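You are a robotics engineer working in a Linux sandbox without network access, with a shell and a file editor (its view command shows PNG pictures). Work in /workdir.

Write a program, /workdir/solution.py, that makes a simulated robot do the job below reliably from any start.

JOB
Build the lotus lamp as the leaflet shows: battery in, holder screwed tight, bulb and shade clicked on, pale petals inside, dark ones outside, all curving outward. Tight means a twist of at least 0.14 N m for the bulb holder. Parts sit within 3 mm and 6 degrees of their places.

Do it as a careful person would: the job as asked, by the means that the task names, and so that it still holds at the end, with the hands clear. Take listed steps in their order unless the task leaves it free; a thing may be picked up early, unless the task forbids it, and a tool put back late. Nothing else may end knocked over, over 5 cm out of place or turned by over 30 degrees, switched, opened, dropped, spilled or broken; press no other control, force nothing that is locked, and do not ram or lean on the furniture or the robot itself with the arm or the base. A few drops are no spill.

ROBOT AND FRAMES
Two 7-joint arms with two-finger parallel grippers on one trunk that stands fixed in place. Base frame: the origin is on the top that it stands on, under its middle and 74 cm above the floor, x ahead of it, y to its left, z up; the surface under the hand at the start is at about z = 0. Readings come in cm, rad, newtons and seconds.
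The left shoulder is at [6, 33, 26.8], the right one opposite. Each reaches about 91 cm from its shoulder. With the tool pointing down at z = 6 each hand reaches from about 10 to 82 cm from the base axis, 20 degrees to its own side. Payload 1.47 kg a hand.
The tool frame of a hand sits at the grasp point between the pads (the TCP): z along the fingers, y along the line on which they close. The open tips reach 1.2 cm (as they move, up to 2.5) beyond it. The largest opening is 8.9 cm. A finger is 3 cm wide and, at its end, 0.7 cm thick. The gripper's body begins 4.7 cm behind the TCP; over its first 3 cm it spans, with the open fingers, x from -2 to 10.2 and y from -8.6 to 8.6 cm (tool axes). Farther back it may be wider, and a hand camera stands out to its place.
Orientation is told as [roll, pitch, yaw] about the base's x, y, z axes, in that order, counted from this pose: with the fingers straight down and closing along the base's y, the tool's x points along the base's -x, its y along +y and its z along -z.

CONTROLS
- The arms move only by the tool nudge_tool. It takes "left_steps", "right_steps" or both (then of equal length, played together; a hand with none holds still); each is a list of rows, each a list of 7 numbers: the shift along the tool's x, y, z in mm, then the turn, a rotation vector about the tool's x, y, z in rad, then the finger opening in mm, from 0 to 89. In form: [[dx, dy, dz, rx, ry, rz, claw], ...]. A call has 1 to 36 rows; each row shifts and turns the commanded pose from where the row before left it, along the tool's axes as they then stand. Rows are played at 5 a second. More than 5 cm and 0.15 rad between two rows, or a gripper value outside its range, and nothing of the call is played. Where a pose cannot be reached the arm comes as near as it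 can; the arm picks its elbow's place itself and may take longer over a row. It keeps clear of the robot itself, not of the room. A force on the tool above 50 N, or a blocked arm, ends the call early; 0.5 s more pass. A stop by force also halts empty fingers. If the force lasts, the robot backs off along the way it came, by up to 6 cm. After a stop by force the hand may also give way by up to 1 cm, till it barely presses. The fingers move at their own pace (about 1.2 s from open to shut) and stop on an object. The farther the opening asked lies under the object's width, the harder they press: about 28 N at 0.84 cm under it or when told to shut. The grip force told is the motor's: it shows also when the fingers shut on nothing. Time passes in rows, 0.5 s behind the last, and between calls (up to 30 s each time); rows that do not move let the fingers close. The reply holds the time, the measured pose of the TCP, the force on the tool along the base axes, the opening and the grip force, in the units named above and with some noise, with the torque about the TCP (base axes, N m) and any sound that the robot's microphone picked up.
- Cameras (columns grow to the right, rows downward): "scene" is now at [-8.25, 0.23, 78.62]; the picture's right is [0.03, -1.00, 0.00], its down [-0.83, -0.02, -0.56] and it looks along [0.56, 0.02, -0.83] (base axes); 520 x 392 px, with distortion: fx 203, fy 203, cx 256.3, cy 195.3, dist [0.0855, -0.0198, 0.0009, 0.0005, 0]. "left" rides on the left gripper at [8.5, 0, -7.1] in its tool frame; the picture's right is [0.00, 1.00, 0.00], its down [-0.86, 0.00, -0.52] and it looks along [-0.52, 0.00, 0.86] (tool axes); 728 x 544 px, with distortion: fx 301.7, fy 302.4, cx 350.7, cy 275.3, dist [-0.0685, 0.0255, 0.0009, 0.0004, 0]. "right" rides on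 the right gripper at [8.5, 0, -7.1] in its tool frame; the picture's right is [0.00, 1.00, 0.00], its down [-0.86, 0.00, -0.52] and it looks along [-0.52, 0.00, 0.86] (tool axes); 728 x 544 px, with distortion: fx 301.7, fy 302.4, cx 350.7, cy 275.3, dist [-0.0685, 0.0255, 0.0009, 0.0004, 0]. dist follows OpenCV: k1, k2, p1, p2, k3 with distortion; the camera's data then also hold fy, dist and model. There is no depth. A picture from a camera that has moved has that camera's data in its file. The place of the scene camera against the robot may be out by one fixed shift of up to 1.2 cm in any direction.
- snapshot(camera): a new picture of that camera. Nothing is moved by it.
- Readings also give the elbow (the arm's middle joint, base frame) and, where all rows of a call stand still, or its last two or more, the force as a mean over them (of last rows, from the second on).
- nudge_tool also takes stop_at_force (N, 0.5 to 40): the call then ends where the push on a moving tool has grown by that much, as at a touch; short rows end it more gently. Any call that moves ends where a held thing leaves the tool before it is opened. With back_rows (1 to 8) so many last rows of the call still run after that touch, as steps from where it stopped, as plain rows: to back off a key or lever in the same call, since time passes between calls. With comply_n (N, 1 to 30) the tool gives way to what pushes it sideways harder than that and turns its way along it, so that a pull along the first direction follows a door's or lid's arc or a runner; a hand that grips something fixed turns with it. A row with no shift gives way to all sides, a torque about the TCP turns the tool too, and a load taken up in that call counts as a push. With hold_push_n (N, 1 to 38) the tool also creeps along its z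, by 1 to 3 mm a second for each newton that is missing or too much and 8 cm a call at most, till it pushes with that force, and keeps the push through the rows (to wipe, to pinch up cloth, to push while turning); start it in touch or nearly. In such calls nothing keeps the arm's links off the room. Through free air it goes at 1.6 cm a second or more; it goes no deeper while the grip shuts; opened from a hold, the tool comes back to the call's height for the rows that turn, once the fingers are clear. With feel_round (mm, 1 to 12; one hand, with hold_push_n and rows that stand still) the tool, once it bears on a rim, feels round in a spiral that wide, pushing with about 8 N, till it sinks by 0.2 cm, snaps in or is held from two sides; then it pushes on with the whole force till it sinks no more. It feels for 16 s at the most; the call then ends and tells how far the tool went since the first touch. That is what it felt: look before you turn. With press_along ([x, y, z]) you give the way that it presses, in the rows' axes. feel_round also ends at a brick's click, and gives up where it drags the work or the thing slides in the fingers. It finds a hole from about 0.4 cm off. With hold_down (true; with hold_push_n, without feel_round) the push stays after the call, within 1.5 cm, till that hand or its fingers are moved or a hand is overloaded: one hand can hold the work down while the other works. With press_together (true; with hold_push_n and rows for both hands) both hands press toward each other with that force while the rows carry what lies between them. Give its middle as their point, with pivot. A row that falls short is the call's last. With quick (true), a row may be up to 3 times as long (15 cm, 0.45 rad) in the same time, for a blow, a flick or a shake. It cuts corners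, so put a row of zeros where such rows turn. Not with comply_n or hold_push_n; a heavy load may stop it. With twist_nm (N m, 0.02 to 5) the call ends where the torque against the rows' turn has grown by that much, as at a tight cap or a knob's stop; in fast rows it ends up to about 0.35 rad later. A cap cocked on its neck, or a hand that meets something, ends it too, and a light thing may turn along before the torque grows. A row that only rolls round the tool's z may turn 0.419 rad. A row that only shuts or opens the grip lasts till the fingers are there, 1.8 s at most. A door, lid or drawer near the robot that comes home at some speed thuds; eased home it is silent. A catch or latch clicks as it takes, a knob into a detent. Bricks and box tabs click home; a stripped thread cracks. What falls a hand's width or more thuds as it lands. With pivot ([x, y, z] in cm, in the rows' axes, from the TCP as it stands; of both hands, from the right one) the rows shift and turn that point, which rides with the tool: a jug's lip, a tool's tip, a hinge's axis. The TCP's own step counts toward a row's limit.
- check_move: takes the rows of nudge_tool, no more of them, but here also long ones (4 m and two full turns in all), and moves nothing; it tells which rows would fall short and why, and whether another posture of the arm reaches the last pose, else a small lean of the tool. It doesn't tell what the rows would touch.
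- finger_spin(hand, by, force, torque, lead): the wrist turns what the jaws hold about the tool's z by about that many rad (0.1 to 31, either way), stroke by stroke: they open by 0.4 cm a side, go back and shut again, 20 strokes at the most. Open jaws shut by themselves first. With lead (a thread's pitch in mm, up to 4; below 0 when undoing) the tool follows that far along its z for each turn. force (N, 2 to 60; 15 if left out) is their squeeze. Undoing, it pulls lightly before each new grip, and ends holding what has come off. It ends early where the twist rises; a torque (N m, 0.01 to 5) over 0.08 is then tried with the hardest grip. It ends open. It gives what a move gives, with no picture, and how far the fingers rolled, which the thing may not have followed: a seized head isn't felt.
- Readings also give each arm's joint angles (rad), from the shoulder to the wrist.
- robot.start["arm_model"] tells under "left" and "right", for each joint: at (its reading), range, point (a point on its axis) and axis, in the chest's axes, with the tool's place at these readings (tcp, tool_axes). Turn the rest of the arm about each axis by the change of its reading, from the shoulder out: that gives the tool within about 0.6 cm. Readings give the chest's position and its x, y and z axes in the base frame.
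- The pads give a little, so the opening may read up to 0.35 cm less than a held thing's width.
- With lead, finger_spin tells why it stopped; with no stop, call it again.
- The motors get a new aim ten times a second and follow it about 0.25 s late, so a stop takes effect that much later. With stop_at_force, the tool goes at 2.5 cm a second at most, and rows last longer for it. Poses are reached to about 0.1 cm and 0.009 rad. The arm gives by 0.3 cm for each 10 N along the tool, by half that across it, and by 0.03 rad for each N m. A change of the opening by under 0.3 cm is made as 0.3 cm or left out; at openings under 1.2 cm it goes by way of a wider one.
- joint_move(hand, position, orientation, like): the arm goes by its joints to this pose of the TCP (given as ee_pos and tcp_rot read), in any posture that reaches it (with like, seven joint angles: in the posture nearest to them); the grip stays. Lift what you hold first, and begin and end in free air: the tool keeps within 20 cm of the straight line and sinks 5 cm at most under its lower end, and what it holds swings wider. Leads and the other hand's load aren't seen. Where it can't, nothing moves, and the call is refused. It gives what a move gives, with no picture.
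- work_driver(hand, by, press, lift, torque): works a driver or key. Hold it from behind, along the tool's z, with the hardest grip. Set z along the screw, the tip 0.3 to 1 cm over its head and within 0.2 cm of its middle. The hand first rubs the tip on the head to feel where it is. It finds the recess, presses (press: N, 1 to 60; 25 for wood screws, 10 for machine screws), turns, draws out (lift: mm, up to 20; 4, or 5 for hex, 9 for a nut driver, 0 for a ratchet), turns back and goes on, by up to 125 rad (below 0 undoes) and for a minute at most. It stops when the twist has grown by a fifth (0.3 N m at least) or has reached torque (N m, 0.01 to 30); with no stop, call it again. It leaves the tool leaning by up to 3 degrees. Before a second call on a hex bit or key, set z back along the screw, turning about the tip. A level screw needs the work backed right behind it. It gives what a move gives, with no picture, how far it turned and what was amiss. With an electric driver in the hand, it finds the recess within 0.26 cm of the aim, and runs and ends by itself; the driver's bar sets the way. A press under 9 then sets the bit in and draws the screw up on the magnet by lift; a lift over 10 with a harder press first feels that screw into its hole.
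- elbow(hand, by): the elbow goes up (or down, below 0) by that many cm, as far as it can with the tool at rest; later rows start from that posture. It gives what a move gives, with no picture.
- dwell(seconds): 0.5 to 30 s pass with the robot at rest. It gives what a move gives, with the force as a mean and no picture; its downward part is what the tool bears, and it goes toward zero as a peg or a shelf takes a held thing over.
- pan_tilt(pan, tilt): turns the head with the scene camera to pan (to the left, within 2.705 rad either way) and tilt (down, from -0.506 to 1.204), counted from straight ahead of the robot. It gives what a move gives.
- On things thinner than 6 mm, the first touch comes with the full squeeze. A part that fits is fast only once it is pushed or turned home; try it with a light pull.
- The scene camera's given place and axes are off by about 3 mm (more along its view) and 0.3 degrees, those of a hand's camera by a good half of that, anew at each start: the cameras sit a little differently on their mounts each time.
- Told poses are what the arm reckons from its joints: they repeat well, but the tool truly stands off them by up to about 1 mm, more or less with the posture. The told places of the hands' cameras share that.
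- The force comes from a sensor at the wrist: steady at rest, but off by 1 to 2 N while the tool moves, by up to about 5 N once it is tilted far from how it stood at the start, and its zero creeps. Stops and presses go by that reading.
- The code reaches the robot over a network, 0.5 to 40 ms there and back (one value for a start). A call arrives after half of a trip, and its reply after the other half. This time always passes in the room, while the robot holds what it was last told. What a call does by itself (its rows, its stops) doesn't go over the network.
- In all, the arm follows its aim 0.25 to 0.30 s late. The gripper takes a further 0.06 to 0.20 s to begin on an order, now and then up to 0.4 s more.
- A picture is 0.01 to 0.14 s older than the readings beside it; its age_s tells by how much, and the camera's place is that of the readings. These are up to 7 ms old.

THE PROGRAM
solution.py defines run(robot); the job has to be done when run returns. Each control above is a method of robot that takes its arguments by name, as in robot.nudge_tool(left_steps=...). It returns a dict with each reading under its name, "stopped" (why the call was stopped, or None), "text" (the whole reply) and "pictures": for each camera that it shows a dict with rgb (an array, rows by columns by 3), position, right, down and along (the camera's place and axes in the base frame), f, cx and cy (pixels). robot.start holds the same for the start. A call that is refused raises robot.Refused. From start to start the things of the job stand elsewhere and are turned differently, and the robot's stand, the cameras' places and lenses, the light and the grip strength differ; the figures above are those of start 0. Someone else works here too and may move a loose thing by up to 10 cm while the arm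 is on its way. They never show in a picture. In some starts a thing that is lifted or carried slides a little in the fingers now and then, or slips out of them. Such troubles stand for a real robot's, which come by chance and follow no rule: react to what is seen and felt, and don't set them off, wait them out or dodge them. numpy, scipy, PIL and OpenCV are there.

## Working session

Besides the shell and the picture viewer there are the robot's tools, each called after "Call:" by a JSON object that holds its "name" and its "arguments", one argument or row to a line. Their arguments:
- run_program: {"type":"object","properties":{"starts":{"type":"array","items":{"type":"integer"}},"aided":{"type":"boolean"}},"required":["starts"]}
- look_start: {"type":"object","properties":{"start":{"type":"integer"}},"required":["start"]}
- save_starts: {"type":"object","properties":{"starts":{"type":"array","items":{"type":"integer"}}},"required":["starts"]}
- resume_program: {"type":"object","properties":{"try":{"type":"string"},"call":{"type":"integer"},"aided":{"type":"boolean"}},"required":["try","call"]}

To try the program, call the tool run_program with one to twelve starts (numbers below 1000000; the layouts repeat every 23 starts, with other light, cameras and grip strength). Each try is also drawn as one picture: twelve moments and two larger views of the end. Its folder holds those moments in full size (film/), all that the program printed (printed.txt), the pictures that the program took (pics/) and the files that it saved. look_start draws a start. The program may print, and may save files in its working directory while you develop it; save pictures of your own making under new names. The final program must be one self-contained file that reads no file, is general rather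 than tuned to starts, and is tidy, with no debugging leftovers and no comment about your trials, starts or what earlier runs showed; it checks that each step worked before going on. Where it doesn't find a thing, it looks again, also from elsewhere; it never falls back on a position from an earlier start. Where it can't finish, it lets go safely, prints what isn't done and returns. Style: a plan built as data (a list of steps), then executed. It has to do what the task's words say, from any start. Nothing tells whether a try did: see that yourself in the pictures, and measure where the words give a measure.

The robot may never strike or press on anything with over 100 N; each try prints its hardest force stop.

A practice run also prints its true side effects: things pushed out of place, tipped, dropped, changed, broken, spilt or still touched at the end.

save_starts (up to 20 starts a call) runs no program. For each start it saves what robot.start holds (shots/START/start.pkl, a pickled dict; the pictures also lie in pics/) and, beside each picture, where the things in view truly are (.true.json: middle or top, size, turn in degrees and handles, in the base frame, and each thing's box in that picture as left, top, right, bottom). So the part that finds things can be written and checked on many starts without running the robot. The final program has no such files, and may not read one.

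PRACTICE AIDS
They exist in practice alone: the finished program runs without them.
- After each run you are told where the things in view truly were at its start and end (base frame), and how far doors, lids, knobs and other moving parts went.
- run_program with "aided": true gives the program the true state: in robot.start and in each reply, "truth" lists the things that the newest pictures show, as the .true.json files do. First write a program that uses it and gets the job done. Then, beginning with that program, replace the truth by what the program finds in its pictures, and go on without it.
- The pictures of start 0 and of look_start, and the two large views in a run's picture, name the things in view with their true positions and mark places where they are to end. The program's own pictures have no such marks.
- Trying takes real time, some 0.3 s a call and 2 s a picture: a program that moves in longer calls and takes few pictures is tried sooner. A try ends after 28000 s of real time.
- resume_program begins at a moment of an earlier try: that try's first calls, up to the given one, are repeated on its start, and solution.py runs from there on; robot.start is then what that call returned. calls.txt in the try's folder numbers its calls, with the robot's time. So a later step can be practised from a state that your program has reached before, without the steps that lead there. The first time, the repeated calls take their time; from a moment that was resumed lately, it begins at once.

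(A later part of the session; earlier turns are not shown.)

```bash
cd /workdir; ls; wc -l src/*.py; cat mk.sh; ls dev | head -100
```

```text
__pycache__
dev
mk.sh
mont.py
pics
runs
shots
solution.py
src
start0
tr.py
v
   108 src/00_head.py
   419 src/10_arms.py
   118 src/20_shapes.py
   201 src/30_views.py
   128 src/35_base.py
   162 src/40_kinds.py
   309 src/45_find.py
   139 src/50_bench.py
   261 src/60_hands.py
   237 src/70_plan.py
  2082 total
#!/bin/bash
cd /workdir; cat "$@" > solution.py; python3 -m py_compile solution.py
base0.npy
c1.py
cal0.pk
col.pk
devlib.py
e1.py
e2.py
e3.py
e4.py
e5.py
ed.py
fake.py
lab.pk
lib0.py
log.py
m_base.py
m_fing.py
m_fix.py
m_lay.py
m_leaf.py
m_parts.py
m_parts2.py
m_petal.py
m_petal2.py
m_petal3.py
m_petal4.py
meas.py
mont.py
off.py
petal0.npz
petal1.npz
res.py
src_run030
t_1.py
t_2.py
t_3.py
t_4.py
t_5.py
t_6.py
t_7.py
t_8.py
t_9.py
t_b.py
t_b2.py
t_base.py
t_bd.py
t_c.py
t_cal.py
t_col.py
t_f2.py
t_find.py
t_g2.py
t_gr.py
t_hand.py
t_lab.py
t_lbl.py
t_ov.py
t_plan.py
t_reach.py
t_show.py
t_sock.py
t_st.py
t_w.py
t_w2.py
tp.py
v1.py
x1.py
x10.py
x11.py
x12.py
x13.py
x14.py
x15.py
x16.py
x17.py
x2.py
x3.py
x4.py
x5.py
x6.py
x6h.py
x7.py
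x8.py
x9.py
xlib.py
```

```bash
cd /workdir; cat src/00_head.py src/10_arms.py src/20_shapes.py
```

```text
"""Builds the lotus lamp with two arms, from parts that lie scattered over the board.

Lengths are in cm, angles in rad, and a pose is a 4 x 4 matrix in the base frame.
"""
import copy
import functools
import itertools
from dataclasses import dataclass

import cv2
import numpy as np
from scipy import ndimage
from scipy.spatial import cKDTree
from scipy.spatial.distance import cdist
from scipy.spatial.transform import Rotation

cv2.setNumThreads(1)

# ---------------------------------------------------------------------------- geometry

EX, EY, EZ = np.eye(3)
FINGERS_DOWN = np.diag([-1.0, 1.0, -1.0])


class Trouble(Exception):
    """An attempt failed; the step may be tried afresh."""


class Changed(Trouble):
    """Things near a spot are not as they were believed to be."""

    def __init__(self, message, spot):
        super().__init__(message)
        self.spot = spot


class Refusal(Trouble):
    """The robot has refused a call."""


class Missing(Trouble):
    """None of the known parts will do."""


def unit(v):
    v = np.asarray(v, float)
    return v / np.maximum(np.linalg.norm(v, axis=-1, keepdims=True), 1e-9)


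def spin(vector):
    return Rotation.from_rotvec(vector).as_matrix()


def unspin(matrix):
    return Rotation.from_matrix(matrix).as_rotvec()


def frame(axes=np.eye(3), origin=(0, 0, 0)):
    pose = np.eye(4)
    pose[:3, :3], pose[:3, 3] = axes, origin
    return pose


def shift(x=0.0, y=0.0, z=0.0):
    return frame(origin=(x, y, z))


def turn(axis, angle):
    return frame(spin(np.asarray(axis, float) * angle))


def inverse(pose):
    return frame(pose[:3, :3].T, -pose[:3, :3].T @ pose[:3, 3])


def carry(pose, points):
    return np.asarray(points) @ pose[:3, :3].T + pose[:3, 3]


def aim(z, x, origin=(0, 0, 0)):
    """The pose with this z axis whose x axis lies nearest to x."""
    z = unit(z)
    y = unit(np.cross(z, x))
    return frame(np.c_[np.cross(y, z), y, z], origin)


def heading(angle):
    return np.array([np.cos(angle), np.sin(angle), 0.0])


def tool_pose(origin, roll=0.0, pitch=0.0, yaw=0.0):
    return frame(Rotation.from_euler('xyz', [roll, pitch, yaw]).as_matrix() @ FINGERS_DOWN, origin)


def apart(a, b):
    """Distance and angle between two poses."""
    return np.linalg.norm(a[:3, 3] - b[:3, 3]), np.linalg.norm(unspin(a[:3, :3].T @ b[:3, :3]))


def angle_between(a, b):
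    return np.arccos(np.clip(unit(a) @ unit(b), -1, 1))


def blend(a, b, share):
    axes = a[:3, :3] @ spin(share * unspin(a[:3, :3].T @ b[:3, :3]))
    return frame(axes, a[:3, 3] + share * (b[:3, 3] - a[:3, 3]))


# ---------------------------------------------------------------------------- arms

FULL_OPEN = 8.9
CAMERA = frame(np.c_[EY, unit([-0.8567, 0, -0.5156]), unit([-0.5156, 0, 0.8567])], (8.5, 0, -7.1))


def tip_reach(width):
    """How far the fingertips stand beyond the TCP at this opening."""
    return np.sqrt(5.5 ** 2 - (width / 2 - 0.9) ** 2) - 3.0


def hand_balls(width):
    """Balls (x, y, z, radius) round the hand and wrist, in the tool frame."""
    tip, half = tip_reach(width), width / 2
    balls = [(0, 0, -7.8, 4.4), (0, 0, -12, 4.8), (0, 0, -18, 5.0), (0, 0, -24, 6.5),
             (8.7, 0, -7.6, 3.2), (5.5, 0, -11, 2.5)]
    for side in (-1, 1):
        balls += [(0, side * (half + 0.5), tip - 1.2, 1.9), (0, side * (half + 1.2), tip - 3.6, 2.0),
                  (0, side * (half + 2.3), tip - 6.0, 1.9), (0, side * 3.6, -6.8, 2.6)]
    return np.array(balls, float)


class Chain:
    """Kinematics of one arm, for many postures at a time."""

    def __init__(self, model, chest):
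        self.at = np.array(model['at'])
        self.low, self.high = np.array(model['range']).T + [[0.1], [-0.1]]
        self.low[0] = 0.1                     # below this the shoulder's housing sweeps the leaflet
        self.low[3] = 0.55                    # short of the stretched elbow
        self.points = carry(chest, model['point'])
        self.axes = unit(model['axis']) @ chest[:3, :3].T
        self.tool = chest @ frame(spin(unspin(np.array(model['tool_axes']).T)), model['tcp'])
        self.cross = np.array([np.cross(np.eye(3), axis) for axis in self.axes])

    def forward(self, q):
        """Tool poses, joint points and joint axes."""
        angle = (q - self.at)[..., None, None]
        turns = np.eye(3) + np.sin(angle) * self.cross + (1 - np.cos(angle)) * (self.cross @ self.cross)
        points, axes = np.empty((2, len(q), 7, 3))
        rot, offset = np.broadcast_to(np.eye(3), (len(q), 3, 3)), 0.0
        for i in range(7):
            points[:, i], axes[:, i] = rot @ self.points[i] + offset, rot @ self.axes[i]
            rot = rot @ turns[:, i]
            offset = points[:, i] - rot @ self.points[i]
        tools = np.tile(np.eye(4), (len(q), 1, 1))
        tools[:, :3, :3], tools[:, :3, 3] = rot @ self.tool[:3, :3], rot @ self.tool[:3, 3] + offset
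        return tools, points, axes

    def solve(self, goals, seeds, rounds=36, settle=True):
        """Postures near the seeds that reach the goals, and which of them do.

        With settle the spare freedom is used to keep off the joints' ends.
        """
        q, weight = np.array(seeds, float), np.ones(np.shape(seeds))
        lowest = weight * (self.low + 0.4)
        lowest[:, 0] = np.clip(q[:, 0], self.low[0] + 0.1, lowest[:, 0])
        for k in range(rounds + 1):
            tools, points, axes = self.forward(q)
            error = np.c_[(goals[..., :3, 3] - tools[:, :3, 3]) / 25,
                          unspin(goals[..., :3, :3] @ tools[:, :3, :3].transpose(0, 2, 1))]
            if k == rounds:
                break
            jac = np.concatenate([np.cross(axes, tools[:, None, :3, 3] - points) / 25, axes], 2)
            pull = np.zeros_like(q)
            if settle and k < rounds - 6:
                pull = 0.5 * (np.clip(q, lowest, self.high - 0.4) - q)
            weighted = jac * weight[..., None]
            rest = error - np.einsum('nij,ni->nj', jac, pull)
            normal = jac.transpose(0, 2, 1) @ weighted + 3e-4 * np.eye(6)
            step = pull + (weighted @ np.linalg.solve(normal, rest[..., None]))[..., 0]
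            q += step * np.minimum(1, 0.4 / (np.abs(step).max(1, keepdims=True) + 1e-9))
            if settle:
                q[:, 6] = (q[:, 6] + np.pi) % (2 * np.pi) - np.pi
                held = np.clip(q[:, :6], self.low[:6], self.high[:6])
                weight[:, :6] = np.where(held == q[:, :6], 1.0, 0.03)
                q[:, :6] = held
        inside = ((q > self.low - 0.05) & (q < self.high + 0.05)).all(1)
        return q, inside & (np.abs(error).max(1) < 2e-3)

    def strain(self, q):
        """How awkward the postures are."""
        near_end = np.clip(q, self.low + 0.35, self.high - 0.35) - q
        straight_wrist = np.maximum(0, 0.4 - np.abs(q[..., 5]))
        return (20 * (near_end ** 2).sum(-1) + 12 * straight_wrist ** 2 + 0.15 * q[..., 4] ** 2
                + 0.15 * q[..., 2] ** 2 + 0.15 * q[..., 1] ** 2)


class Arm:
    """One arm: its readings, its moves and what it holds."""

    SEEDS = np.array([[q1, 0.2, 0.4 - q1, 1.8, q5, q6, 0.0]
                      for q1 in (0.5, 1.4) for q5, q6 in ((0, 1.2), (1.3, 1.2), (-1.3, 1.2), (0, -0.6))]
                     + [[0.2, -0.5, -0.6, 2.8, -0.5, 0.7, 0.0]])
    SLOWNESS = np.array([1, 1, 1, 1, 0.7, 0.7, 0.4])

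    def __init__(self, body, name):
        self.body, self.name = body, name
        self.side = 1 if name == 'left' else -1
        start = body.robot.start
        chest = frame(np.array(start['chest axes']).T, start['chest position'])
        self.chain = Chain(start['arm_model'][name], chest)
        self.offset, self.mount = np.zeros(3), np.eye(4)      # by how much the told tool and camera are off
        self.target = self.pose
        self.opening = min(FULL_OPEN, self.width)
        self.held, self.grasp = None, None                    # the part's pose is given in the tool frame

    def reading(self, key):
        return np.array(self.body.reply[f'{self.name}_{key}'], float)

    pose = property(lambda self: tool_pose(self.reading('ee_pos') + self.offset, *self.reading('tcp_rot')))
    joints = property(lambda self: self.reading('joint angles'))
    width = property(lambda self: float(self.reading('gripper_width')))
    force = property(lambda self: self.reading('wrist_force'))
    grip_force = property(lambda self: float(self.reading('gripper_force')))
    holds = property(lambda self: self.width > self.opening + 0.12 and self.grip_force > 2.5)
    other = property(lambda self: self.body.arms['right' if self.name == 'left' else 'left'])

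    def balls(self, q, hand=True):
        """Centres and radii of balls round the arm, and round its hand and load, in each posture."""
        tools, points, axes = self.chain.forward(q)
        shoulder, upper, elbow, wrist = (points[:, i] for i in (1, 2, 3, 4))
        back = axes[:, 4] * np.sum(axes[:, 4] * (elbow - wrist), 1, keepdims=True)
        up, inward = unit(upper - shoulder), -self.side * axes[:, 1]
        bulge = [shoulder + 6 * inward + k * up for k in (0, 3, 6, 9, 12, 15)]
        centres = np.stack(bulge + [shoulder + 14 * up, shoulder + 20 * up, elbow]
                           + [wrist + back * s for s in (0.8, 0.55, 0.28, 0)], 1)
        radii = np.array([5.9] * 6 + [6.5, 7.0, 9.0, 7.0, 6.5, 7.5, 8.0])
        local = hand_balls(max(self.width, self.opening))
        if not hand:
            local = local[2:4]
        elif self.held:
            load = self.held.points[::6]
            local = np.r_[local, np.c_[load, np.full(len(load), 0.5)]]
        placed = local[:, :3] @ tools[:, :3, :3].transpose(0, 2, 1) + tools[:, None, :3, 3]
        return np.concatenate([centres, placed], 1), np.r_[radii, local[:, 3]]

    def room(self, q, hand=True, other=True):
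        """The least gap to the room, the things and the other arm, in each posture."""
        centres, radii = self.balls(q, hand)
        gap = (centres - self.body.corner).min(-1)
        gap = np.minimum(gap, self.body.obstacles.query(centres, distance_upper_bound=15)[0])
        if other:
            theirs, their_radii = self.other.balls(self.other.joints[None])
            between = np.linalg.norm(centres[:, :, None] - theirs[0], axis=-1) - their_radii
            gap = np.minimum(gap, between.min(-1))
        return (gap - radii).min(1)

    def postures(self, goals, other=False):
        """For each goal the postures that reach it with the arm in the clear, and their costs."""
        seeds = np.r_[self.joints[None], self.SEEDS]
        q = np.tile(seeds, (len(goals), 1))
        wanted = np.repeat(np.array(goals), len(seeds), 0)
        tools, _, axes = self.chain.forward(q)
        along = np.sum(axes[:, 6] * tools[:, :3, 2], 1)
        mix = tools[:, :3, :3].transpose(0, 2, 1) @ wanted[:, :3, :3]
        q[:, 6] += along * np.arctan2(mix[:, 1, 0] - mix[:, 0, 1], mix[:, 0, 0] + mix[:, 1, 1])
        q, reached = self.chain.solve(wanted, q)
        cost = np.full(len(q), np.inf)
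        if reached.any():
            room = self.room(q[reached], hand=False, other=other)
            cost[reached] = np.where(room > 1, self.chain.strain(q[reached]) + 0.3 * np.maximum(0, 3 - room), np.inf)
        return q.reshape(len(goals), -1, 7), cost.reshape(len(goals), -1)

    def follow(self, q, poses):
        """The postures in which straight moves through the poses would leave the arm; None if it can't."""
        path, last = [q], self.chain.forward(q[None])[0][0]
        for pose in poses:
            distance, angle = apart(last, pose)
            count = int(max(distance / 3, angle / 0.15)) + 1
            for k in range(count):
                q, reached = self.chain.solve(blend(last, pose, (k + 1) / count), path[-1][None], 3, settle=False)
                if not reached[0] or np.abs(q[0] - path[-1]).max() > 0.45:
                    return None
                path.append(q[0])
            last = pose

    def clear(self, path):
        """Whether the postures keep a margin, which may shrink to what there is at the two ends."""
        room = self.room(path)
        tools = self.chain.forward(path)[0][:, :3, 3]
        need = np.full(len(path), 2.0)
        for end in (0, -1):
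            need = np.minimum(need, room[end] - 0.3 + 0.15 * np.linalg.norm(tools - tools[end], axis=1))
        return (room >= need).all()

    def swing_clear(self, a, b):
        path = np.linspace(a, b, int(np.abs(b - a).max() / 0.07) + 3)
        tools = self.chain.forward(path)[0][:, :3, 3]
        strays = np.linalg.norm(tools - np.linspace(tools[0], tools[-1], len(tools)), axis=1).max()
        return strays < 18 and tools[:, 2].min() > tools[[0, -1], 2].min() - 4.5 and self.clear(path)

    def route(self, goal):
        """Postures to swing through on the way to the goal posture."""
        start = self.joints
        if self.swing_clear(start, goal):
            return [goal]
        mids = np.array([start + share * (goal - start) for share in (0.5, 0.2, 0.8)])
        tools = self.chain.forward(mids)[0]
        offsets = [(0, 0, 7), (0, 0, 14), (-4, 10, 8), (-6, 22, 12), (6, 8, 10)]
        wanted = np.array([shift(x, self.side * y, z) @ tool for x, y, z in offsets for tool in tools])
        vias, reached = self.chain.solve(wanted, np.tile(mids, (len(offsets), 1)), 14, settle=False)
        rests = [[0.5, -0.3, -0.4, 2.0, 0, 1.4, q7] for q7 in (start[6], goal[6])]
        vias = np.r_[vias[reached], rests]
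        vias = vias[self.room(vias) > 2]
        first = [via for via in vias if self.swing_clear(start, via)]
        last = [via for via in vias if self.swing_clear(via, goal)]
        for a, b in sorted(itertools.product(first, last), key=lambda pair: np.abs(pair[0] - pair[1]).sum()):
            if np.array_equal(a, b):
                return [a, goal]
            if self.swing_clear(a, b):
                return [a, b, goal]
        return None

    def swing(self, q, pose=None):
        """Goes by the joints to this posture; where the robot finds no way, in shorter legs, the shortest of them straight."""
        pose = self.chain.forward(q[None])[0][0] if pose is None else pose
        angles = Rotation.from_matrix(pose[:3, :3] @ FINGERS_DOWN).as_euler('xyz')
        try:
            stopped = self.body.call('joint_move', hand=self.name, position=(pose[:3, 3] - self.offset).tolist(),
                                     orientation=angles.tolist(), like=q.tolist())['stopped']
        except Refusal:
            distance, angle = apart(self.pose, pose)
            if distance < 6 and angle < 0.5:
                self.slide(pose, must=True, stop_at_force=8)
            else:
                self.swing((self.joints + q) / 2)
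                self.swing(q, pose)
            return
        self.target = pose
        if stopped or apart(self.pose, pose)[0] > 1:
            self.target = self.pose
            raise Trouble(f'the {self.name} arm was stopped on its way: {stopped}')
< truncated lines 343-355 >
...f.joints, [goal])
            if path is not None and self.chain.strain(path[-1]) < 3 and self.clear(path) and serves(path[-1]):
                return []
        (q,), (cost,) = self.postures([goal], other=True)
        cost = cost + 0.4 * np.abs(q - self.joints) @ self.SLOWNESS
        routes = (self.route(q[i]) for i in np.argsort(cost)[:min(5, np.isfinite(cost).sum())] if serves(q[i]))
        return next(filter(None, routes), None)

    def travel(self, path, opening=None):
        """Goes through free air to the first pose of the path, ready for the rest; whether there was a way."""
        route = self.way(path[0], path[1:])
        if route is None:
            return False
        for q in route:
            self.swing(q, path[0] if q is route[-1] else None)
        if not route or opening not in (None, self.opening):
            self.slide(path[0], opening=opening, must=True)
        return True

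    def choose(self, paths, extra=0.0, tries=4, opening=None):
        """Travels to the handiest of these paths and returns its number; None if there is no way to any."""
        q, cost = self.postures([path[0] for path in paths])
        cost = (cost + 0.4 * np.abs(q - self.joints) @ self.SLOWNESS).min(1) + extra
        order = np.argsort(cost)[:min(tries, np.isfinite(cost).sum())]
        return next((i for i in order if self.travel(paths[i], opening)), None)

    def rest(self):
        """Gets out of the other arm's way."""
        if self.side * self.pose[1, 3] < 30 or self.pose[2, 3] < 24:
            self.choose([[tool_pose((40, 38 * self.side, 28), yaw=yaw)] for yaw in np.arange(0.4, 6, 0.8)], tries=8)

    def watch(self, eye, spot, azimuths=np.arange(0, 6.2, np.pi / 4)):
        """Takes a picture of the spot from the eye, clear above the fingers; None if the arm can't get there."""
        paths = [[aim(np.subtract(spot, eye), heading(azimuth), eye) @ turn(EX, -0.2) @ inverse(CAMERA)]
                 for azimuth in azimuths]
        theirs, radii = self.other.balls(self.other.joints[None])
        ours = hand_balls(FULL_OPEN)
        paths = [path for path in paths if (cdist(carry(path[0], ours[:, :3]), theirs[0]) - radii - ours[:, 3:]).min() > 0.5]
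        return None if not paths or self.choose(paths, opening=None if self.held else FULL_OPEN) is None else self.look()

    def rows(self, poses, step=4.0, turn_step=0.14):
        rows, last = [], self.target
        for pose in poses:
            distance, angle = apart(last, pose)
            count = max(1, int(np.ceil(max(distance / step, angle / turn_step))))
            line = [blend(last, pose, k / count) for k in range(count + 1)]
            for a, b in zip(line, line[1:]):
                move = inverse(a) @ b
                rows.append([*(10 * move[:3, 3]).tolist(), *unspin(move[:3, :3]).tolist(), 10 * self.opening])
            last = pose
        return rows

    def play(self, rows, **options):
        """Plays the rows and returns why they were stopped, or None."""
        for first in range(0, len(rows), 36):
            stopped = self.body.call('nudge_tool', **{f'{self.name}_steps': rows[first:first + 36]}, **options)['stopped']
            if stopped:
                self.target = self.pose
                return stopped
        return None

    def slide(self, *poses, step=4.0, opening=None, must=False, **options):
        """Moves the tool along straight lines and returns why it was stopped, or None."""
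        if opening is not None:
            self.opening = float(np.clip(opening, 0, FULL_OPEN))
        rows, self.target = self.rows(poses, step), poses[-1]
        stopped = self.play(rows, **options)
        if apart(self.pose, self.target)[0] > 1.2:
            self.target = self.pose
        if must and (stopped or apart(self.pose, poses[-1])[0] > 1.2):
            raise Trouble(f'the {self.name} hand fell short: {stopped}')
        return stopped

    def ease(self, pose, step=1.5):
        """Moves slowly to a pose in free air, where it shows whether the robot has shifted the target under a load."""
        stopped = self.slide(pose, pose, step=step)
        distance, angle = apart(self.pose, pose)
        if distance > 0.18 or angle > 0.018:
            self.target = self.pose
        return stopped

    def feel(self, goal, force, fine=1.5, step=0.2):
        """Moves to the goal, the last stretch slowly, and returns by how much a touch left it short."""
        start, distance = self.target, max(apart(self.target, goal)[0], 1e-6)
        near = blend(goal, start, min(1.0, fine / distance))
        rows = self.rows([near], 0.5) if distance > fine else []
        self.target = near if rows else start
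        rows += self.rows([goal], step)
        self.target = goal
        if not self.play(rows, stop_at_force=force):
            return 0.0
        short = (goal - self.pose)[:3, 3] @ (goal - start)[:3, 3] / distance
        self.target = blend(goal, start, short / distance)
        return short

    def grip(self, opening):
        """Sets the fingers and returns the opening that they reach."""
        self.slide(self.target, opening=opening)
        return self.width

    def bear(self, goal, force, straight=False):
        """Goes down toward the goal until it bears on something with this force, or something clicks.

        The arm gives sideways under a load; with straight each step makes up for that.
        """
        idle, snaps = self.force[2], self.body.snaps
        if self.feel(goal, 4, 4) > 0.9 and self.force[2] - idle < 1.5:
            self.feel(goal, 4, 4)
        start = self.pose
        for _ in range(int(force / 2) + 5):
            if self.force[2] - idle > force or self.body.snaps > snaps or self.pose[2, 3] < goal[2, 3] + 0.12:
                break
            stray = (start - self.pose)[:3, 3] * (0.8, 0.8, 0) * straight
            target = shift(*stray - 0.15 * EZ) @ self.target
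            rows, self.target = self.rows([target, target]), target
            self.play(rows)

    def feel_round(self):
        """Presses lightly downward and feels round for a hole."""
        self.play(self.rows([self.target] * 3), hold_push_n=8, feel_round=4, press_along=(-self.pose[2, :3]).tolist())
        self.target = self.pose

    def check(self):
        if not self.holds:
            raise Trouble(f'the {self.held.kind.name} has slipped out of the {self.name} hand')

    def measure(self, views):
        """Finds how the part sits in the hand."""
        self.check()
        views = [view.within(self.pose, 0.04 if view.camera == self.name else 0.12) for view in views]
        fit = fit_in_hand(self.held, views, (0.5, 0.15))
        if fit.support < 0.3:
            raise Trouble(f'the {fit.kind.name} in the {self.name} hand is not to be made out')
        self.held = fit

    def steady(self, view, least):
        """Whether the hand's own view shows, with at least this support, that the part hasn't slid in the fingers."""
        self.check()
        views = [view.within(self.pose, 0.04)]
        fit = fit_in_hand(self.held, views, (0.4, 0.1))
        if fit.support < least or apart(fit.pose, self.held.pose)[0] > 0.4:
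            return False
        self.held = fit_in_hand(self.held, views, (0.1, 0.02))
        return True

    def look(self):
        """A picture of the hand's camera, without what the two hands hide."""
        view = View(self.body.robot.snapshot(camera=self.name)['pictures'][self.name], self.offset, self.mount)
        for arm in (self, self.other):
            if np.linalg.norm(arm.pose[:3, 3] - view.place) < 30:
                view.add_hand(arm.pose, arm.width, arm is self)
        view.camera = self.name
        view.balance(self.body.board)
        return view


class Body:
    """The robot: its latest reply, its two arms, and the points and the corner of the room that they keep clear of."""

    def __init__(self, robot):
        self.robot, self.reply, self.snaps = robot, robot.start, 0
        self.obstacles, self.corner, self.board = None, None, np.zeros((0, 3))
        self.arms = {name: Arm(self, name) for name in ('left', 'right')}

    def call(self, control, **arguments):
        try:
            self.reply = getattr(self.robot, control)(**arguments)
        except self.robot.Refused as refusal:
            raise Refusal(f'{control} was refused: {refusal}') from refusal
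        self.snaps += 'snap' in str(self.reply.get('heard'))
        return self.reply


# ---------------------------------------------------------------------------- shapes

# Each material's range of purpleness, warmth and lightness (logarithms, see View.colours).
MATERIALS = {
    'pale': ((0.3, 0.98), (-0.15, 0.4), (4.2, 9)),
    'dark': ((0.9, 9), (0.0, 0.7), (3.0, 9)),
    'tab': ((-0.4, 0.05), (0.54, 1.15), (3.8, 9)),
    'brass': ((-9, -0.28), (0.25, 9), (3.0, 9)),
    'flame': ((-9, -0.28), (0.35, 1.25), (4.45, 9)),
    'blue': ((-0.15, 0.35), (-9, 0.08), (3.0, 4.9)),
    'white': ((-0.22, 0.14), (-0.15, 0.31), (4.95, 9)),
    'steel': ((-0.22, 0.14), (-0.15, 0.33), (4.25, 9)),
    'black': ((-0.3, 0.16), (-0.15, 0.6), (0, 4.3)),
}
NAMES = list(MATERIALS)
RANGES = np.array(list(MATERIALS.values()), np.float32)


def likeness(colours, material):
    """How well the colours fit a material (a name, or one number for each colour), from 0 to 1."""
    limits = RANGES[NAMES.index(material) if isinstance(material, str) else material]
    inside = np.minimum(colours - limits[..., 0], limits[..., 1] - colours)
    return np.clip(0.5 + inside / np.float32([0.25, 0.16, 0.4]), 0, 1).prod(-1)


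class Shape:
    """A solid made of rings of points along its z axis, with a material for each band between two rings."""

    def __init__(self, rings, materials):
        rings = np.asarray(rings, float)
        count, around = rings.shape[:2]
        index = np.arange(count * around).reshape(count, around)
        beside = np.roll(index, -1, 1)
        self.points = rings.reshape(-1, 3)
        self.faces = np.stack([index[:-1], beside[:-1], beside[1:], index[1:]], -1).reshape(-1, 4)
        self.materials = np.repeat([NAMES.index(name) for name in materials], around)
        a, b, c, d = self.points[self.faces].transpose(1, 0, 2)
        self.centres, self.normals = (a + b + c + d) / 4, unit(np.cross(c - a, d - b))
        self.middle = (self.points.min(0) + self.points.max(0)) / 2

        edges = np.r_[np.stack([index[1:-1], beside[1:-1], index[:-2], index[1:-1]], -1).reshape(-1, 4),
                      np.stack([beside[:-1], beside[1:], index[:-1], beside[:-1]], -1).reshape(-1, 4)]
        lengths = np.linalg.norm(self.points[edges[:, 0]] - self.points[edges[:, 1]], axis=1)
        counts = np.ceil(lengths / 0.35 - 0.05).astype(int)
        share = np.concatenate([(np.arange(n) + 0.5) / n for n in counts if n])[:, None]
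        edges = np.repeat(edges, counts, 0)
        first, last = self.points[edges[:, 0]], self.points[edges[:, 1]]
        self.marks, self.runs, self.sides = first + share * (last - first), unit(last - first), edges[:, 2:]

        spans = np.linalg.norm(b - a, axis=1) + np.linalg.norm(c - d, axis=1)
        skin = [self.marks] + [np.linspace(a[i] + s * (d[i] - a[i]), b[i] + s * (c[i] - b[i]), int(spans[i]) + 2)
                               for i in np.flatnonzero(spans > 1.6) for s in (0.25, 0.75)]
        skin = np.concatenate(skin)
        self.skin = skin[np.unique(np.round(skin / 0.4), axis=0, return_index=True)[1]]


def turned(profile, around=20):
    """A round solid from (height, radius, material of the band up to there)."""
    circle = np.array([heading(angle) for angle in np.arange(around) * 2 * np.pi / around])
    return Shape([z * EZ + r * circle for z, r, _ in profile], [material for *_, material in profile[1:]])


def box_ring(centre, half_width, half_depth, normal=EY):
    return [centre + x * half_width * EX + y * half_depth * normal for x, y in ((1, 1), (-1, 1), (-1, -1), (1, -1))]


class Petal(Shape):
    """A petal: z runs from the end of its tab toward the tip, x across, and the blade bends toward y."""

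    TAB = 2.42
    STATIONS = (0, 0.1, 0.2, 0.3, 0.4, 0.5, 0.6, 0.7, 0.8, 0.88, 0.95, 1)
    WIDTHS = (0.51, 0.72, 0.87, 0.975, 1, 0.99, 0.935, 0.83, 0.67, 0.49, 0.29, 0.09)

    def __init__(self, material, rise, bend, half_width):
        self.material, self.rise, self.bend, self.half_width = material, rise, bend, half_width
        rings = [box_ring(0 * EZ, 0, 0), box_ring(0 * EZ, 0.8, 0.4), box_ring(self.TAB * EZ, 0.8, 0.4)]
        for share, width in zip(self.STATIONS, self.WIDTHS):
            section = self.section(share)
            rings.append(box_ring(section[:3, 3], width * half_width, 0.175, section[:3, 1]))
        super().__init__(rings + [box_ring(section[:3, 3], 0, 0)], ['tab'] * 3 + [material] * len(self.STATIONS))

    def section(self, share):
        """The frame on the blade's midline, at this share of the way from its root to its tip."""
        return aim((0, 1.49 * self.bend * np.cos(1.49 * share), self.rise), EX,
                   (0, 0.08 + self.bend * np.sin(1.49 * share), self.TAB + share * self.rise))


PALE, DARK = Petal('pale', 9.0, 2.46, 2.22), Petal('dark', 10.2, 4.2, 2.7)
BATTERY = turned([(0, 0, None), (0, 1.52, 'steel'), (0.6, 1.52, 'steel'), (2.8, 1.52, 'blue'), (3.4, 1.52, 'steel'),
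                  (3.4, 0, 'steel')])
HOLDER = turned([(0, 0, None), (0, 2.4, 'black'), (3.1, 2.4, 'black'), (3.1, 1.78, 'black'), (3.9, 1.78, 'brass'),
                 (3.9, 0.52, 'brass'), (3.9, 0, 'black')])
BULB = turned([(0, 0, None), (0, 0.4, 'steel'), (0.8, 0.4, 'steel'), (0.8, 0.81, 'white'), (1.95, 0.81, 'white'),
               (2.4, 0.98, 'flame'), (2.9, 0.99, 'flame'), (3.7, 0.65, 'flame'), (4.57, 0.18, 'flame'),
               (4.57, 0, 'flame')], 14)
SHADE = turned([(0, 0, None), (0, 2.26, 'white'), (5.82, 2.26, 'white'), (6.6, 1.35, 'white'), (6.6, 0, 'white')], 24)


def hand_boxes(width):
    """Boxes (low corner, high corner) round the fingers, the gripper's body and the camera, in the tool frame."""
    tip, half = tip_reach(width), width / 2
    finger = np.array([[(-1.5, 0, -4), (1.5, 0.7, 0)], [(-0.9, 0.7, -4), (0.9, 1.25, -0.8)],
                       [(-1.5, 0.2, -6.3), (1.5, 1.9, -4)], [(-1.2, 1.9, -7.5), (1.2, 3.3, -4.7)],
                       [(-1.2, 3.3, -9), (1.2, 5, -5.6)]]) + (0, half, tip)
    body = [[(-2.6, -5.6, -7.7), (2.6, 5.6, -4.7)], [(-4, -5.6, -16), (4, 5.6, -7.2)], [(5.5, -2.4, -11), (10.4, 2.4, -5.6)]]
    return np.r_[finger, np.sort(finger * (1, -1, 1), 1), body]


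def box_gaps(boxes, points):
    """Each point's distance from the nearest box; below zero inside."""
    over = np.maximum(boxes[:, 0] - points[..., None, :], points[..., None, :] - boxes[:, 1])
    return (np.linalg.norm(np.maximum(over, 0), axis=-1) + np.minimum(over.max(-1), 0)).min(-1)


def box_corners(boxes):
    return np.stack([boxes[:, pick, (0, 1, 2)] for pick in itertools.product((0, 1), repeat=3)], 1)
```

```bash
cd /workdir; cat src/30_views.py src/35_base.py
```

```text
# ---------------------------------------------------------------------------- pictures

WOOD = np.float32([-0.13, 0.43, 5.0])
SHADOW = 1.2


class View:
    """A picture of a hand camera, with the pose that it was taken from."""

    def __init__(self, picture, offset=np.zeros(3), mount=np.eye(4)):
        axes = np.array([picture['right'], picture['down'], picture['along']], float).T
        self.told = frame(spin(unspin(axes)), picture['position'] + offset)
        self.pose = self.told @ mount
        self.rgb, self.tint = picture['rgb'], np.zeros(3, np.float32)
        self.lens = np.array([[picture['f'], 0, picture['cx']], [0, picture['fy'], picture['cy']], [0, 0, 1]])
        self.dist = np.array(picture['dist'], float)
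        self.framed = np.zeros(self.rgb.shape[:2], np.uint8)
        self.framed[5:495, 5:-5] = 1          # the gripper's body fills the rows below
        self.free, self.hands, self.slack, self.shadow = self.framed.copy(), [], 0.06, 0.0

    place = property(lambda self: self.pose[:3, 3])

    def project(self, points):
        local = (points - self.place) @ self.pose[:3, :3]
        depth = np.maximum(local[..., 2], 0.1)
        x, y = np.clip(local[..., 0] / depth, -2, 2), np.clip(local[..., 1] / depth, -2, 2)
        k1, k2, p1, p2, k3 = self.dist
        r = x * x + y * y
        grow = 1 + r * (k1 + r * (k2 + r * k3)) + 2 * (p1 * y + p2 * x)
        return np.stack([self.lens[0, 0] * (x * grow + p2 * r) + self.lens[0, 2],
                         self.lens[1, 1] * (y * grow + p1 * r) + self.lens[1, 2]], -1)

    def rays(self, pixels):
        flat = cv2.undistortPoints(np.array(pixels, float).reshape(-1, 1, 2), self.lens, self.dist)[:, 0]
        return unit(np.c_[flat, np.ones(len(flat))] @ self.pose[:3, :3].T)

    def at_height(self, pixels, z):
        rays = self.rays(pixels)
        return self.place + rays * ((z - self.place[2]) / np.minimum(rays[:, 2], -0.05))[:, None]

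    def colours(self, pixels=None):
        """Purpleness, warmth and lightness at the pixels, or everywhere."""
        rgb = self.rgb if pixels is None else sample(self.rgb, pixels)
        mix = np.float32([[1, 1, 1 / 3], [-2, 0, 1 / 3], [1, -1, 1 / 3]])
        return np.log(rgb + np.float32(8)) @ mix - self.tint

    def balance(self, board):
        """Takes out the picture's exposure and colour cast, judged by these points on the wooden board."""
        pixels = self.project(board)
        self.tint = np.zeros(3, np.float32)
        colours = self.colours(pixels)
        wood = (sample(self.free, pixels) > 0) & (np.abs(colours - WOOD) < (0.2, 0.22, 0.9)).all(1)
        nearest = np.argsort(np.linalg.norm(board[wood] - self.place, axis=1))[:500]
        if len(nearest) > 40:
            self.tint = np.median(colours[wood][nearest], 0) - WOOD

    def sees(self, points):
        """Whether the points are in the picture, with no hand before them."""
        seen = sample(self.framed, self.project(points)) > 0
        for boxes, pose in self.hands:
            eye, spots = carry(inverse(pose), self.place), carry(inverse(pose), points)
            cuts = (boxes + [[-0.12], [0.12]] - eye) / (spots - eye + 1e-9)[:, None, None]
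            seen &= (np.maximum(cuts.min(2).max(-1), 0) > np.minimum(cuts.max(2).min(-1), 1)).all(1)
        return seen

    def add_hand(self, pose, width, own):
        boxes = hand_boxes(width)[:10 if own else None]
        self.hands.append((boxes, pose))
        for corners in carry(pose, box_corners(boxes)):
            if ((corners - self.place) @ self.pose[:3, 2]).min() > 1:
                cv2.fillConvexPoly(self.free, cv2.convexHull(self.project(corners).astype(np.int32)), 0)

    def behind(self, things):
        """The same picture without what these things hide."""
        view, mask = copy.copy(self), np.zeros_like(self.free)
        for thing in things:
            if ((thing.points - self.place) @ self.pose[:3, 2]).min() > 1:
                mask |= paint(self, thing.kind.shape, thing.pose)[0]
        mask = cv2.dilate(mask, np.ones((3, 3))) == 0
        view.free, view.framed = self.free * mask, self.framed * mask
        return view

    def within(self, pose, slack):
        """The same picture, placed in the frame of a hand whose pose is known to within the slack.

        What that hand holds may lie in the shadow of its fingers.
        """
        view = copy.copy(self)
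        view.pose, view.slack, view.shadow = inverse(pose) @ self.pose, slack, SHADOW
        view.hands = [(boxes, inverse(pose) @ hand) for boxes, hand in self.hands]
        return view


def sample(image, pixels):
    """The image's values at these places; zero outside of it."""
    if not pixels.size:
        return np.zeros(pixels.shape[:-1] + image.shape[2:], image.dtype)
    grid = pixels.astype(np.float32).reshape(-1, pixels.shape[-2], 2)
    return cv2.remap(image, grid, None, cv2.INTER_LINEAR).reshape(pixels.shape[:-1] + image.shape[2:])


def paint(view, shape, pose):
    """A picture of the shape's materials (numbered from 1), and which of its faces are turned to the camera."""
    to_camera = carry(inverse(pose), view.place) - shape.centres
    front = np.sum(to_camera * shape.normals, 1) > 0
    corners = np.round(view.project(carry(pose, shape.points)) * 8).astype(np.int32)[shape.faces]
    image = np.zeros(view.free.shape, np.uint8)
    for face in np.flatnonzero(front)[np.argsort(-np.sum(to_camera[front] ** 2, 1))]:
        cv2.fillConvexPoly(image, corners[face], int(shape.materials[face]) + 1, 8, 3)
    return image, front


def outline(view, shape, pose):
    """The shape's visible edges: points, their pixels, their outward normals in the picture, and the material inside."""
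    image, front = paint(view, shape, pose)
    one, two = shape.sides.T
    rim = front[one] != front[two]
    seam = front[one] & front[two] & (shape.materials[one] != shape.materials[two])
    marks = np.flatnonzero(rim | seam)
    one, two = one[marks], two[marks]
    inner = np.where(front[one] & (~front[two] | (shape.materials[one] < shape.materials[two])), one, two)
    outward = np.where(rim[marks, None], shape.normals[one] + shape.normals[two],
                       shape.centres[one + two - inner] - shape.centres[inner])
    spots = shape.marks[marks]
    pixels, ahead, out = view.project(carry(pose, [spots, spots + 0.1 * shape.runs[marks], spots + 0.05 * outward]))
    normals = unit(ahead - pixels) @ [[0, 1], [-1, 0]]
    normals *= np.sign(np.sum(normals * (out - pixels), 1, keepdims=True))
    material = shape.materials[inner]
    within, without = sample(image, np.round([pixels - 1.2 * normals, pixels + 2 * normals]))
    keep = (within == material + 1) & (without != material + 1) & view.sees(carry(pose, spots))
    return spots[keep], pixels[keep], normals[keep], material[keep]


def find_edges(view, pixels, normals, material, reach):
    """Where along each normal the material ends, in pixels, and how clear that edge is.

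    With no material it looks for the end of a yellow gleam.
    """
    steps = np.arange(-reach - 3, reach + 3.1, 0.5)
    line = pixels[:, None] + steps[:, None] * normals[:, None]
    rgb = ndimage.gaussian_filter1d(sample(view.rgb, line).astype(np.float32), 1.2 if material is None else 2, 1)
    change = (rgb[:, 4:-6] - rgb[:, 6:-4]) / (rgb[:, 5:-5].mean(-1, keepdims=True) + 40)
    if material is None:
        contrast = np.maximum(change @ np.float32([0.5, 0.5, -0.5]), 0)
        clarity = np.sqrt(contrast)
    else:
        grey, colours = change.mean(-1), view.colours(line)
        like, lit = (likeness(colours + np.float32([0, 0, light]), material[:, None]) for light in (0, view.shadow))
        contrast = np.sqrt(0.5 * grey ** 2 + 4 * ((change - grey[..., None]) ** 2).sum(-1))
        clarity = np.sqrt(contrast) * (0.15 + np.maximum(like, lit)[:, :-10]) * (1 - 0.6 * like[:, 10:])
    peak = (contrast[:, 1:-1] >= contrast[:, :-2]) & (contrast[:, 1:-1] >= contrast[:, 2:])
    steps, clarity = steps[6:-6], clarity[:, 1:-1] * peak
    rows, best = np.arange(len(pixels)), np.argmax(clarity * np.exp(-0.5 * (steps / reach) ** 2), 1)
    before, at, after = (contrast[rows, best + k] for k in range(3))
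    fine = np.clip(0.25 * (before - after) / np.minimum(before - 2 * at + after, -1e-6), -0.5, 0.5)
    return steps[best] + fine, np.minimum(clarity[rows, best] / 0.3, 1)


def twist(change):
    return frame(spin(change[3:]), change[:3])


NUDGES = np.array([twist(0.01 * row) for row in np.eye(7, 6, -1)])


def refine(shape, pose, views, reaches=(7, 5, 3, 2, 2), play=(1.5, 0.4), edges=outline):
    """Moves the shape until its outline lies on the edges in the views.

    play is how far its place and its turn may be off. Returns the pose and the share of the outline that was found.
    """
    centre, count = shift(*shape.middle), 6 + 2 * len(views)
    slack = [view.slack * view.lens[0, 0] / np.linalg.norm(carry(pose, shape.middle) - view.place) for view in views]
    stiffness = 1 / np.r_[np.repeat(play, 6 // len(play)), np.repeat(slack, 2)] ** 2
    total, support = np.zeros(count), 0.0
    for reach in reaches:
        slopes, offsets, clarities = [], [], []
        for i, view in enumerate(views):
            spots, pixels, normals, material = edges(view, shape, pose)
            if len(spots):
                moved = pose @ centre @ NUDGES @ inverse(centre)
                moved = view.project(spots @ moved[:, :3, :3].transpose(0, 2, 1) + moved[:, None, :3, 3])
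                own = slice(6 + 2 * i, 8 + 2 * i)
                slope = np.zeros((len(spots), count))
                slope[:, :6], slope[:, own] = 100 * np.sum((moved[1:] - moved[0]) * normals, -1).T, normals
                offset, clarity = find_edges(view, pixels + total[own], normals, material, reach)
                slopes.append(slope)
                offsets.append(offset)
                clarities.append(clarity)
        if sum(map(len, offsets)) < 15:
            return pose, 0.0
        slope, offset, clarity = map(np.concatenate, (slopes, offsets, clarities))
        change = np.zeros(count)
        for scale in np.geomspace(reach, reach / 3.5, 5):
            weight = 0.3 * clarity ** 2 / (1 + ((offset - slope @ change) / scale) ** 2) ** 2
            change = np.linalg.solve((slope.T * weight) @ slope + np.diag(stiffness),
                                     slope.T @ (weight * offset) - stiffness * total)
        pose, total = pose @ centre @ twist(change[:6]) @ inverse(centre), total + change
        support = np.mean(clarity / (1 + (offset - slope @ change) ** 2))
    return pose, float(support)


# ---------------------------------------------------------------------------- the lamp's base

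SOCKET_TOP, CUP_TOP, BOARD_TOP = 4.68, 5.18, 0.88
SOCKETS = {PALE: [turn(EZ, (k - 2) * np.pi / 4) @ shift(0, 4.62, SOCKET_TOP) for k in range(8)],
           DARK: [turn(EZ, (k - 1.5) * np.pi / 4) @ shift(0, 7.45, SOCKET_TOP) for k in range(8)]}
STANDS = [shift(x, side * y, 2.8) @ turn(EZ, np.pi / 2)
          for side in (-1, 1) for x in (-8.2, 0, 8.2) for y in (20, 28, 36) if x >= 0 or y < 36]


class Rims:
    """The bright rims of the sockets, in the frame of the lamp's base: origin under its middle, x as the robot's."""

    def __init__(self):
        spots, outward = [], []
        for (width, depth), sink, sign in (((2.3, 1.48), 0.1, 1), ((1.64, 0.84), 0.25, -1)):
            for side in (-1, 1):
                spots += [(s * width / 2, side * depth / 2, -sink) for s in (-0.7, -0.25, 0.25, 0.7)]
                spots += [(side * width / 2, s * depth / 2, -sink) for s in (-0.4, 0.4)]
                outward += [sign * side * EY] * 4 + [sign * side * EX] * 2
        sockets = SOCKETS[PALE] + SOCKETS[DARK]
        self.spots = np.concatenate([carry(socket, spots) for socket in sockets])
        self.outward = np.concatenate([outward @ socket[:3, :3].T for socket in sockets])
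        self.middle = SOCKET_TOP * EZ

    def edges(self, view, _, pose):
        pixels, ahead, out = view.project(carry(pose, [self.spots, self.spots + 0.1 * np.cross(self.outward, EZ),
                                                       self.spots + 0.05 * self.outward]))
        normals = unit(ahead - pixels) @ [[0, 1], [-1, 0]]
        normals *= np.sign(np.sum(normals * (out - pixels), 1, keepdims=True))
        keep = (sample(view.free, pixels) > 0) & (view.colours(pixels)[:, 0] < 0.2)
        return self.spots[keep], pixels[keep], normals[keep], None


RIMS = Rims()


def lattice(*ranges):
    return np.stack(np.meshgrid(*[np.linspace(*span) for span in ranges], indexing='ij'), -1).reshape(-1, len(ranges))


def base_points():
    """Points on the lamp's base and its sockets."""
    disc = lattice((-9.3, 9.3, 32), (-9.3, 9.3, 32), (2.55, 2.55, 1))
    disc = [disc[np.hypot(disc[:, 0], disc[:, 1]) < 9], [9.25 * heading(a) + 2.45 * EZ for a in np.arange(0, 6.28, 0.05)]]
    sockets = [carry(pose, lattice((-1.15, 1.15, 5), (-0.74, 0.74, 3), (-1, 0, 2))) for pose in sum(SOCKETS.values(), [])]
    return np.concatenate(disc + sockets + [[1.9 * heading(a) + CUP_TOP * EZ for a in np.arange(0, 6.28, 0.3)]])


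def fixture_points():
    """Points on the stands, the leaflet and the window sill, in the board's frame: the one that the base has at first."""
    stands = [carry(pose, lattice((-1.38, 1.38, 6), (-1.02, 1.02, 5), (0, 0, 1))) for pose in STANDS]
    ring = [1.2 * heading(a) + (14.4, 21.5, 1.8) for a in np.arange(0, 6.28, 0.3)]
    leaflet = [lattice((-15.2 - 0.577 * z, 0, 1), (-21, 21, 57 if z < 8 else 29), (z, 0, 1))
               for z in np.r_[0:8:0.7, 8.7:27:1.5]]
    sill = lattice((1, 45, 23), (-58, -52.5, 3), (21, 31, 5))
    return np.concatenate(stands + [ring, sill] + leaflet)


def floor_height(points):
    """The height of the board or the table under points in the board's frame; beyond the table there is room below it."""
    x, y, _ = points.T
    return np.select([x > 22.2, (x > -15.8) & (x < 19.7) & (np.abs(y) < 41.3)], [-2, BOARD_TOP], 0.0)


BASE_POINTS, FIXTURES = base_points(), fixture_points()
BOARD = np.array([spot for spot in lattice((-14, 19, 23), (-40, 40, 54), (BOARD_TOP, 0, 1)) if np.hypot(*spot[:2]) > 12])
ROOM_CORNER = np.array([-62.5, -59.3, 1.0])


def find_base(views, yaw=0.0):
    """The pose of the lamp's base, found by the pattern of its sockets; None if the views don't show it.

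    The pattern repeats with each eighth of a turn; the pose given is the one that is turned nearest to the yaw.
    """
    ground = lattice((20, 72, 157), (-40, 40, 241), (SOCKET_TOP, 0, 1)).reshape(157, 241, 3)
    found = []
    for view in views:
        pixels = view.project(ground)
        colours = view.colours(pixels)
        gleam = likeness(colours, 'brass') * np.clip(colours[..., 2] - 3.3, 0, 1.5) * sample(view.free, pixels)
        matches = []
        for angle in yaw + np.radians(np.arange(-21, 23, 3)):
            pattern = np.zeros((61, 61), np.float32)
            pattern[tuple(np.round(3 * carry(turn(EZ, angle), RIMS.spots)[:, :2] + 30).astype(int).T)] = 1
            _, score, _, (column, row) = cv2.minMaxLoc(
                cv2.matchTemplate(gleam, cv2.GaussianBlur(pattern, (0, 0), 0.7), cv2.TM_CCOEFF))
            matches.append((score, shift(*ground[row + 30, column + 30, :2]) @ turn(EZ, angle)))
        found += [fit_base(pose, [view], 1.0) for _, pose in sorted(matches, key=lambda match: -match[0])[:3]]
    pose, support = max(found, key=lambda fit: fit[1], default=(None, 0))
    return pose if support > 0.3 else None


def fit_base(pose, views, play):
    return refine(RIMS, pose, views, (4, 3, 2, 1.5), (play, play, 0.001, 0.001, 0.001, play / 15), RIMS.edges)


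def calibrate(base, views):
    """The pose of the base and how the camera sits on its mount, from one camera's views of the base."""
    def unpack(values):
        mount = twist(values[4:])
        for view in views:
            view.pose = view.told @ mount
        return base @ frame(spin(values[3] * EZ), values[:3]), mount

    def misfit(values):
        pose = unpack(values)[0]
        errors = [clarity * np.sum((view.project(carry(pose, spots)) - found) * normals, 1)
                  for view, spots, found, normals, clarity in edges]
        return np.concatenate(errors)

    spread = np.array([2, 2, 0.03, 0.1] + [0.18] * 3 + [0.003] * 3)
    values = np.zeros(len(spread))
    for reach in (6, 4, 3, 2, 1.5):
        pose, edges = unpack(values)[0], []
        for view in views:
            spots, pixels, normals, _ = RIMS.edges(view, RIMS, pose)
            if len(spots):
                offset, clarity = find_edges(view, pixels, normals, None, reach)
                edges.append((view, spots, pixels + offset[:, None] * normals, normals, clarity))
        for _ in range(3):
            error = misfit(values)
            slope = np.array([misfit(values + 0.01 * step) - error for step in np.diag(spread)]) * 100
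            weight = 0.1 / (1 + (2 * error / reach) ** 2) ** 2
            values -= spread * np.linalg.solve((slope * weight) @ slope.T + np.eye(len(spread)),
                                               slope @ (weight * error) + values / spread)
    return unpack(values)
```

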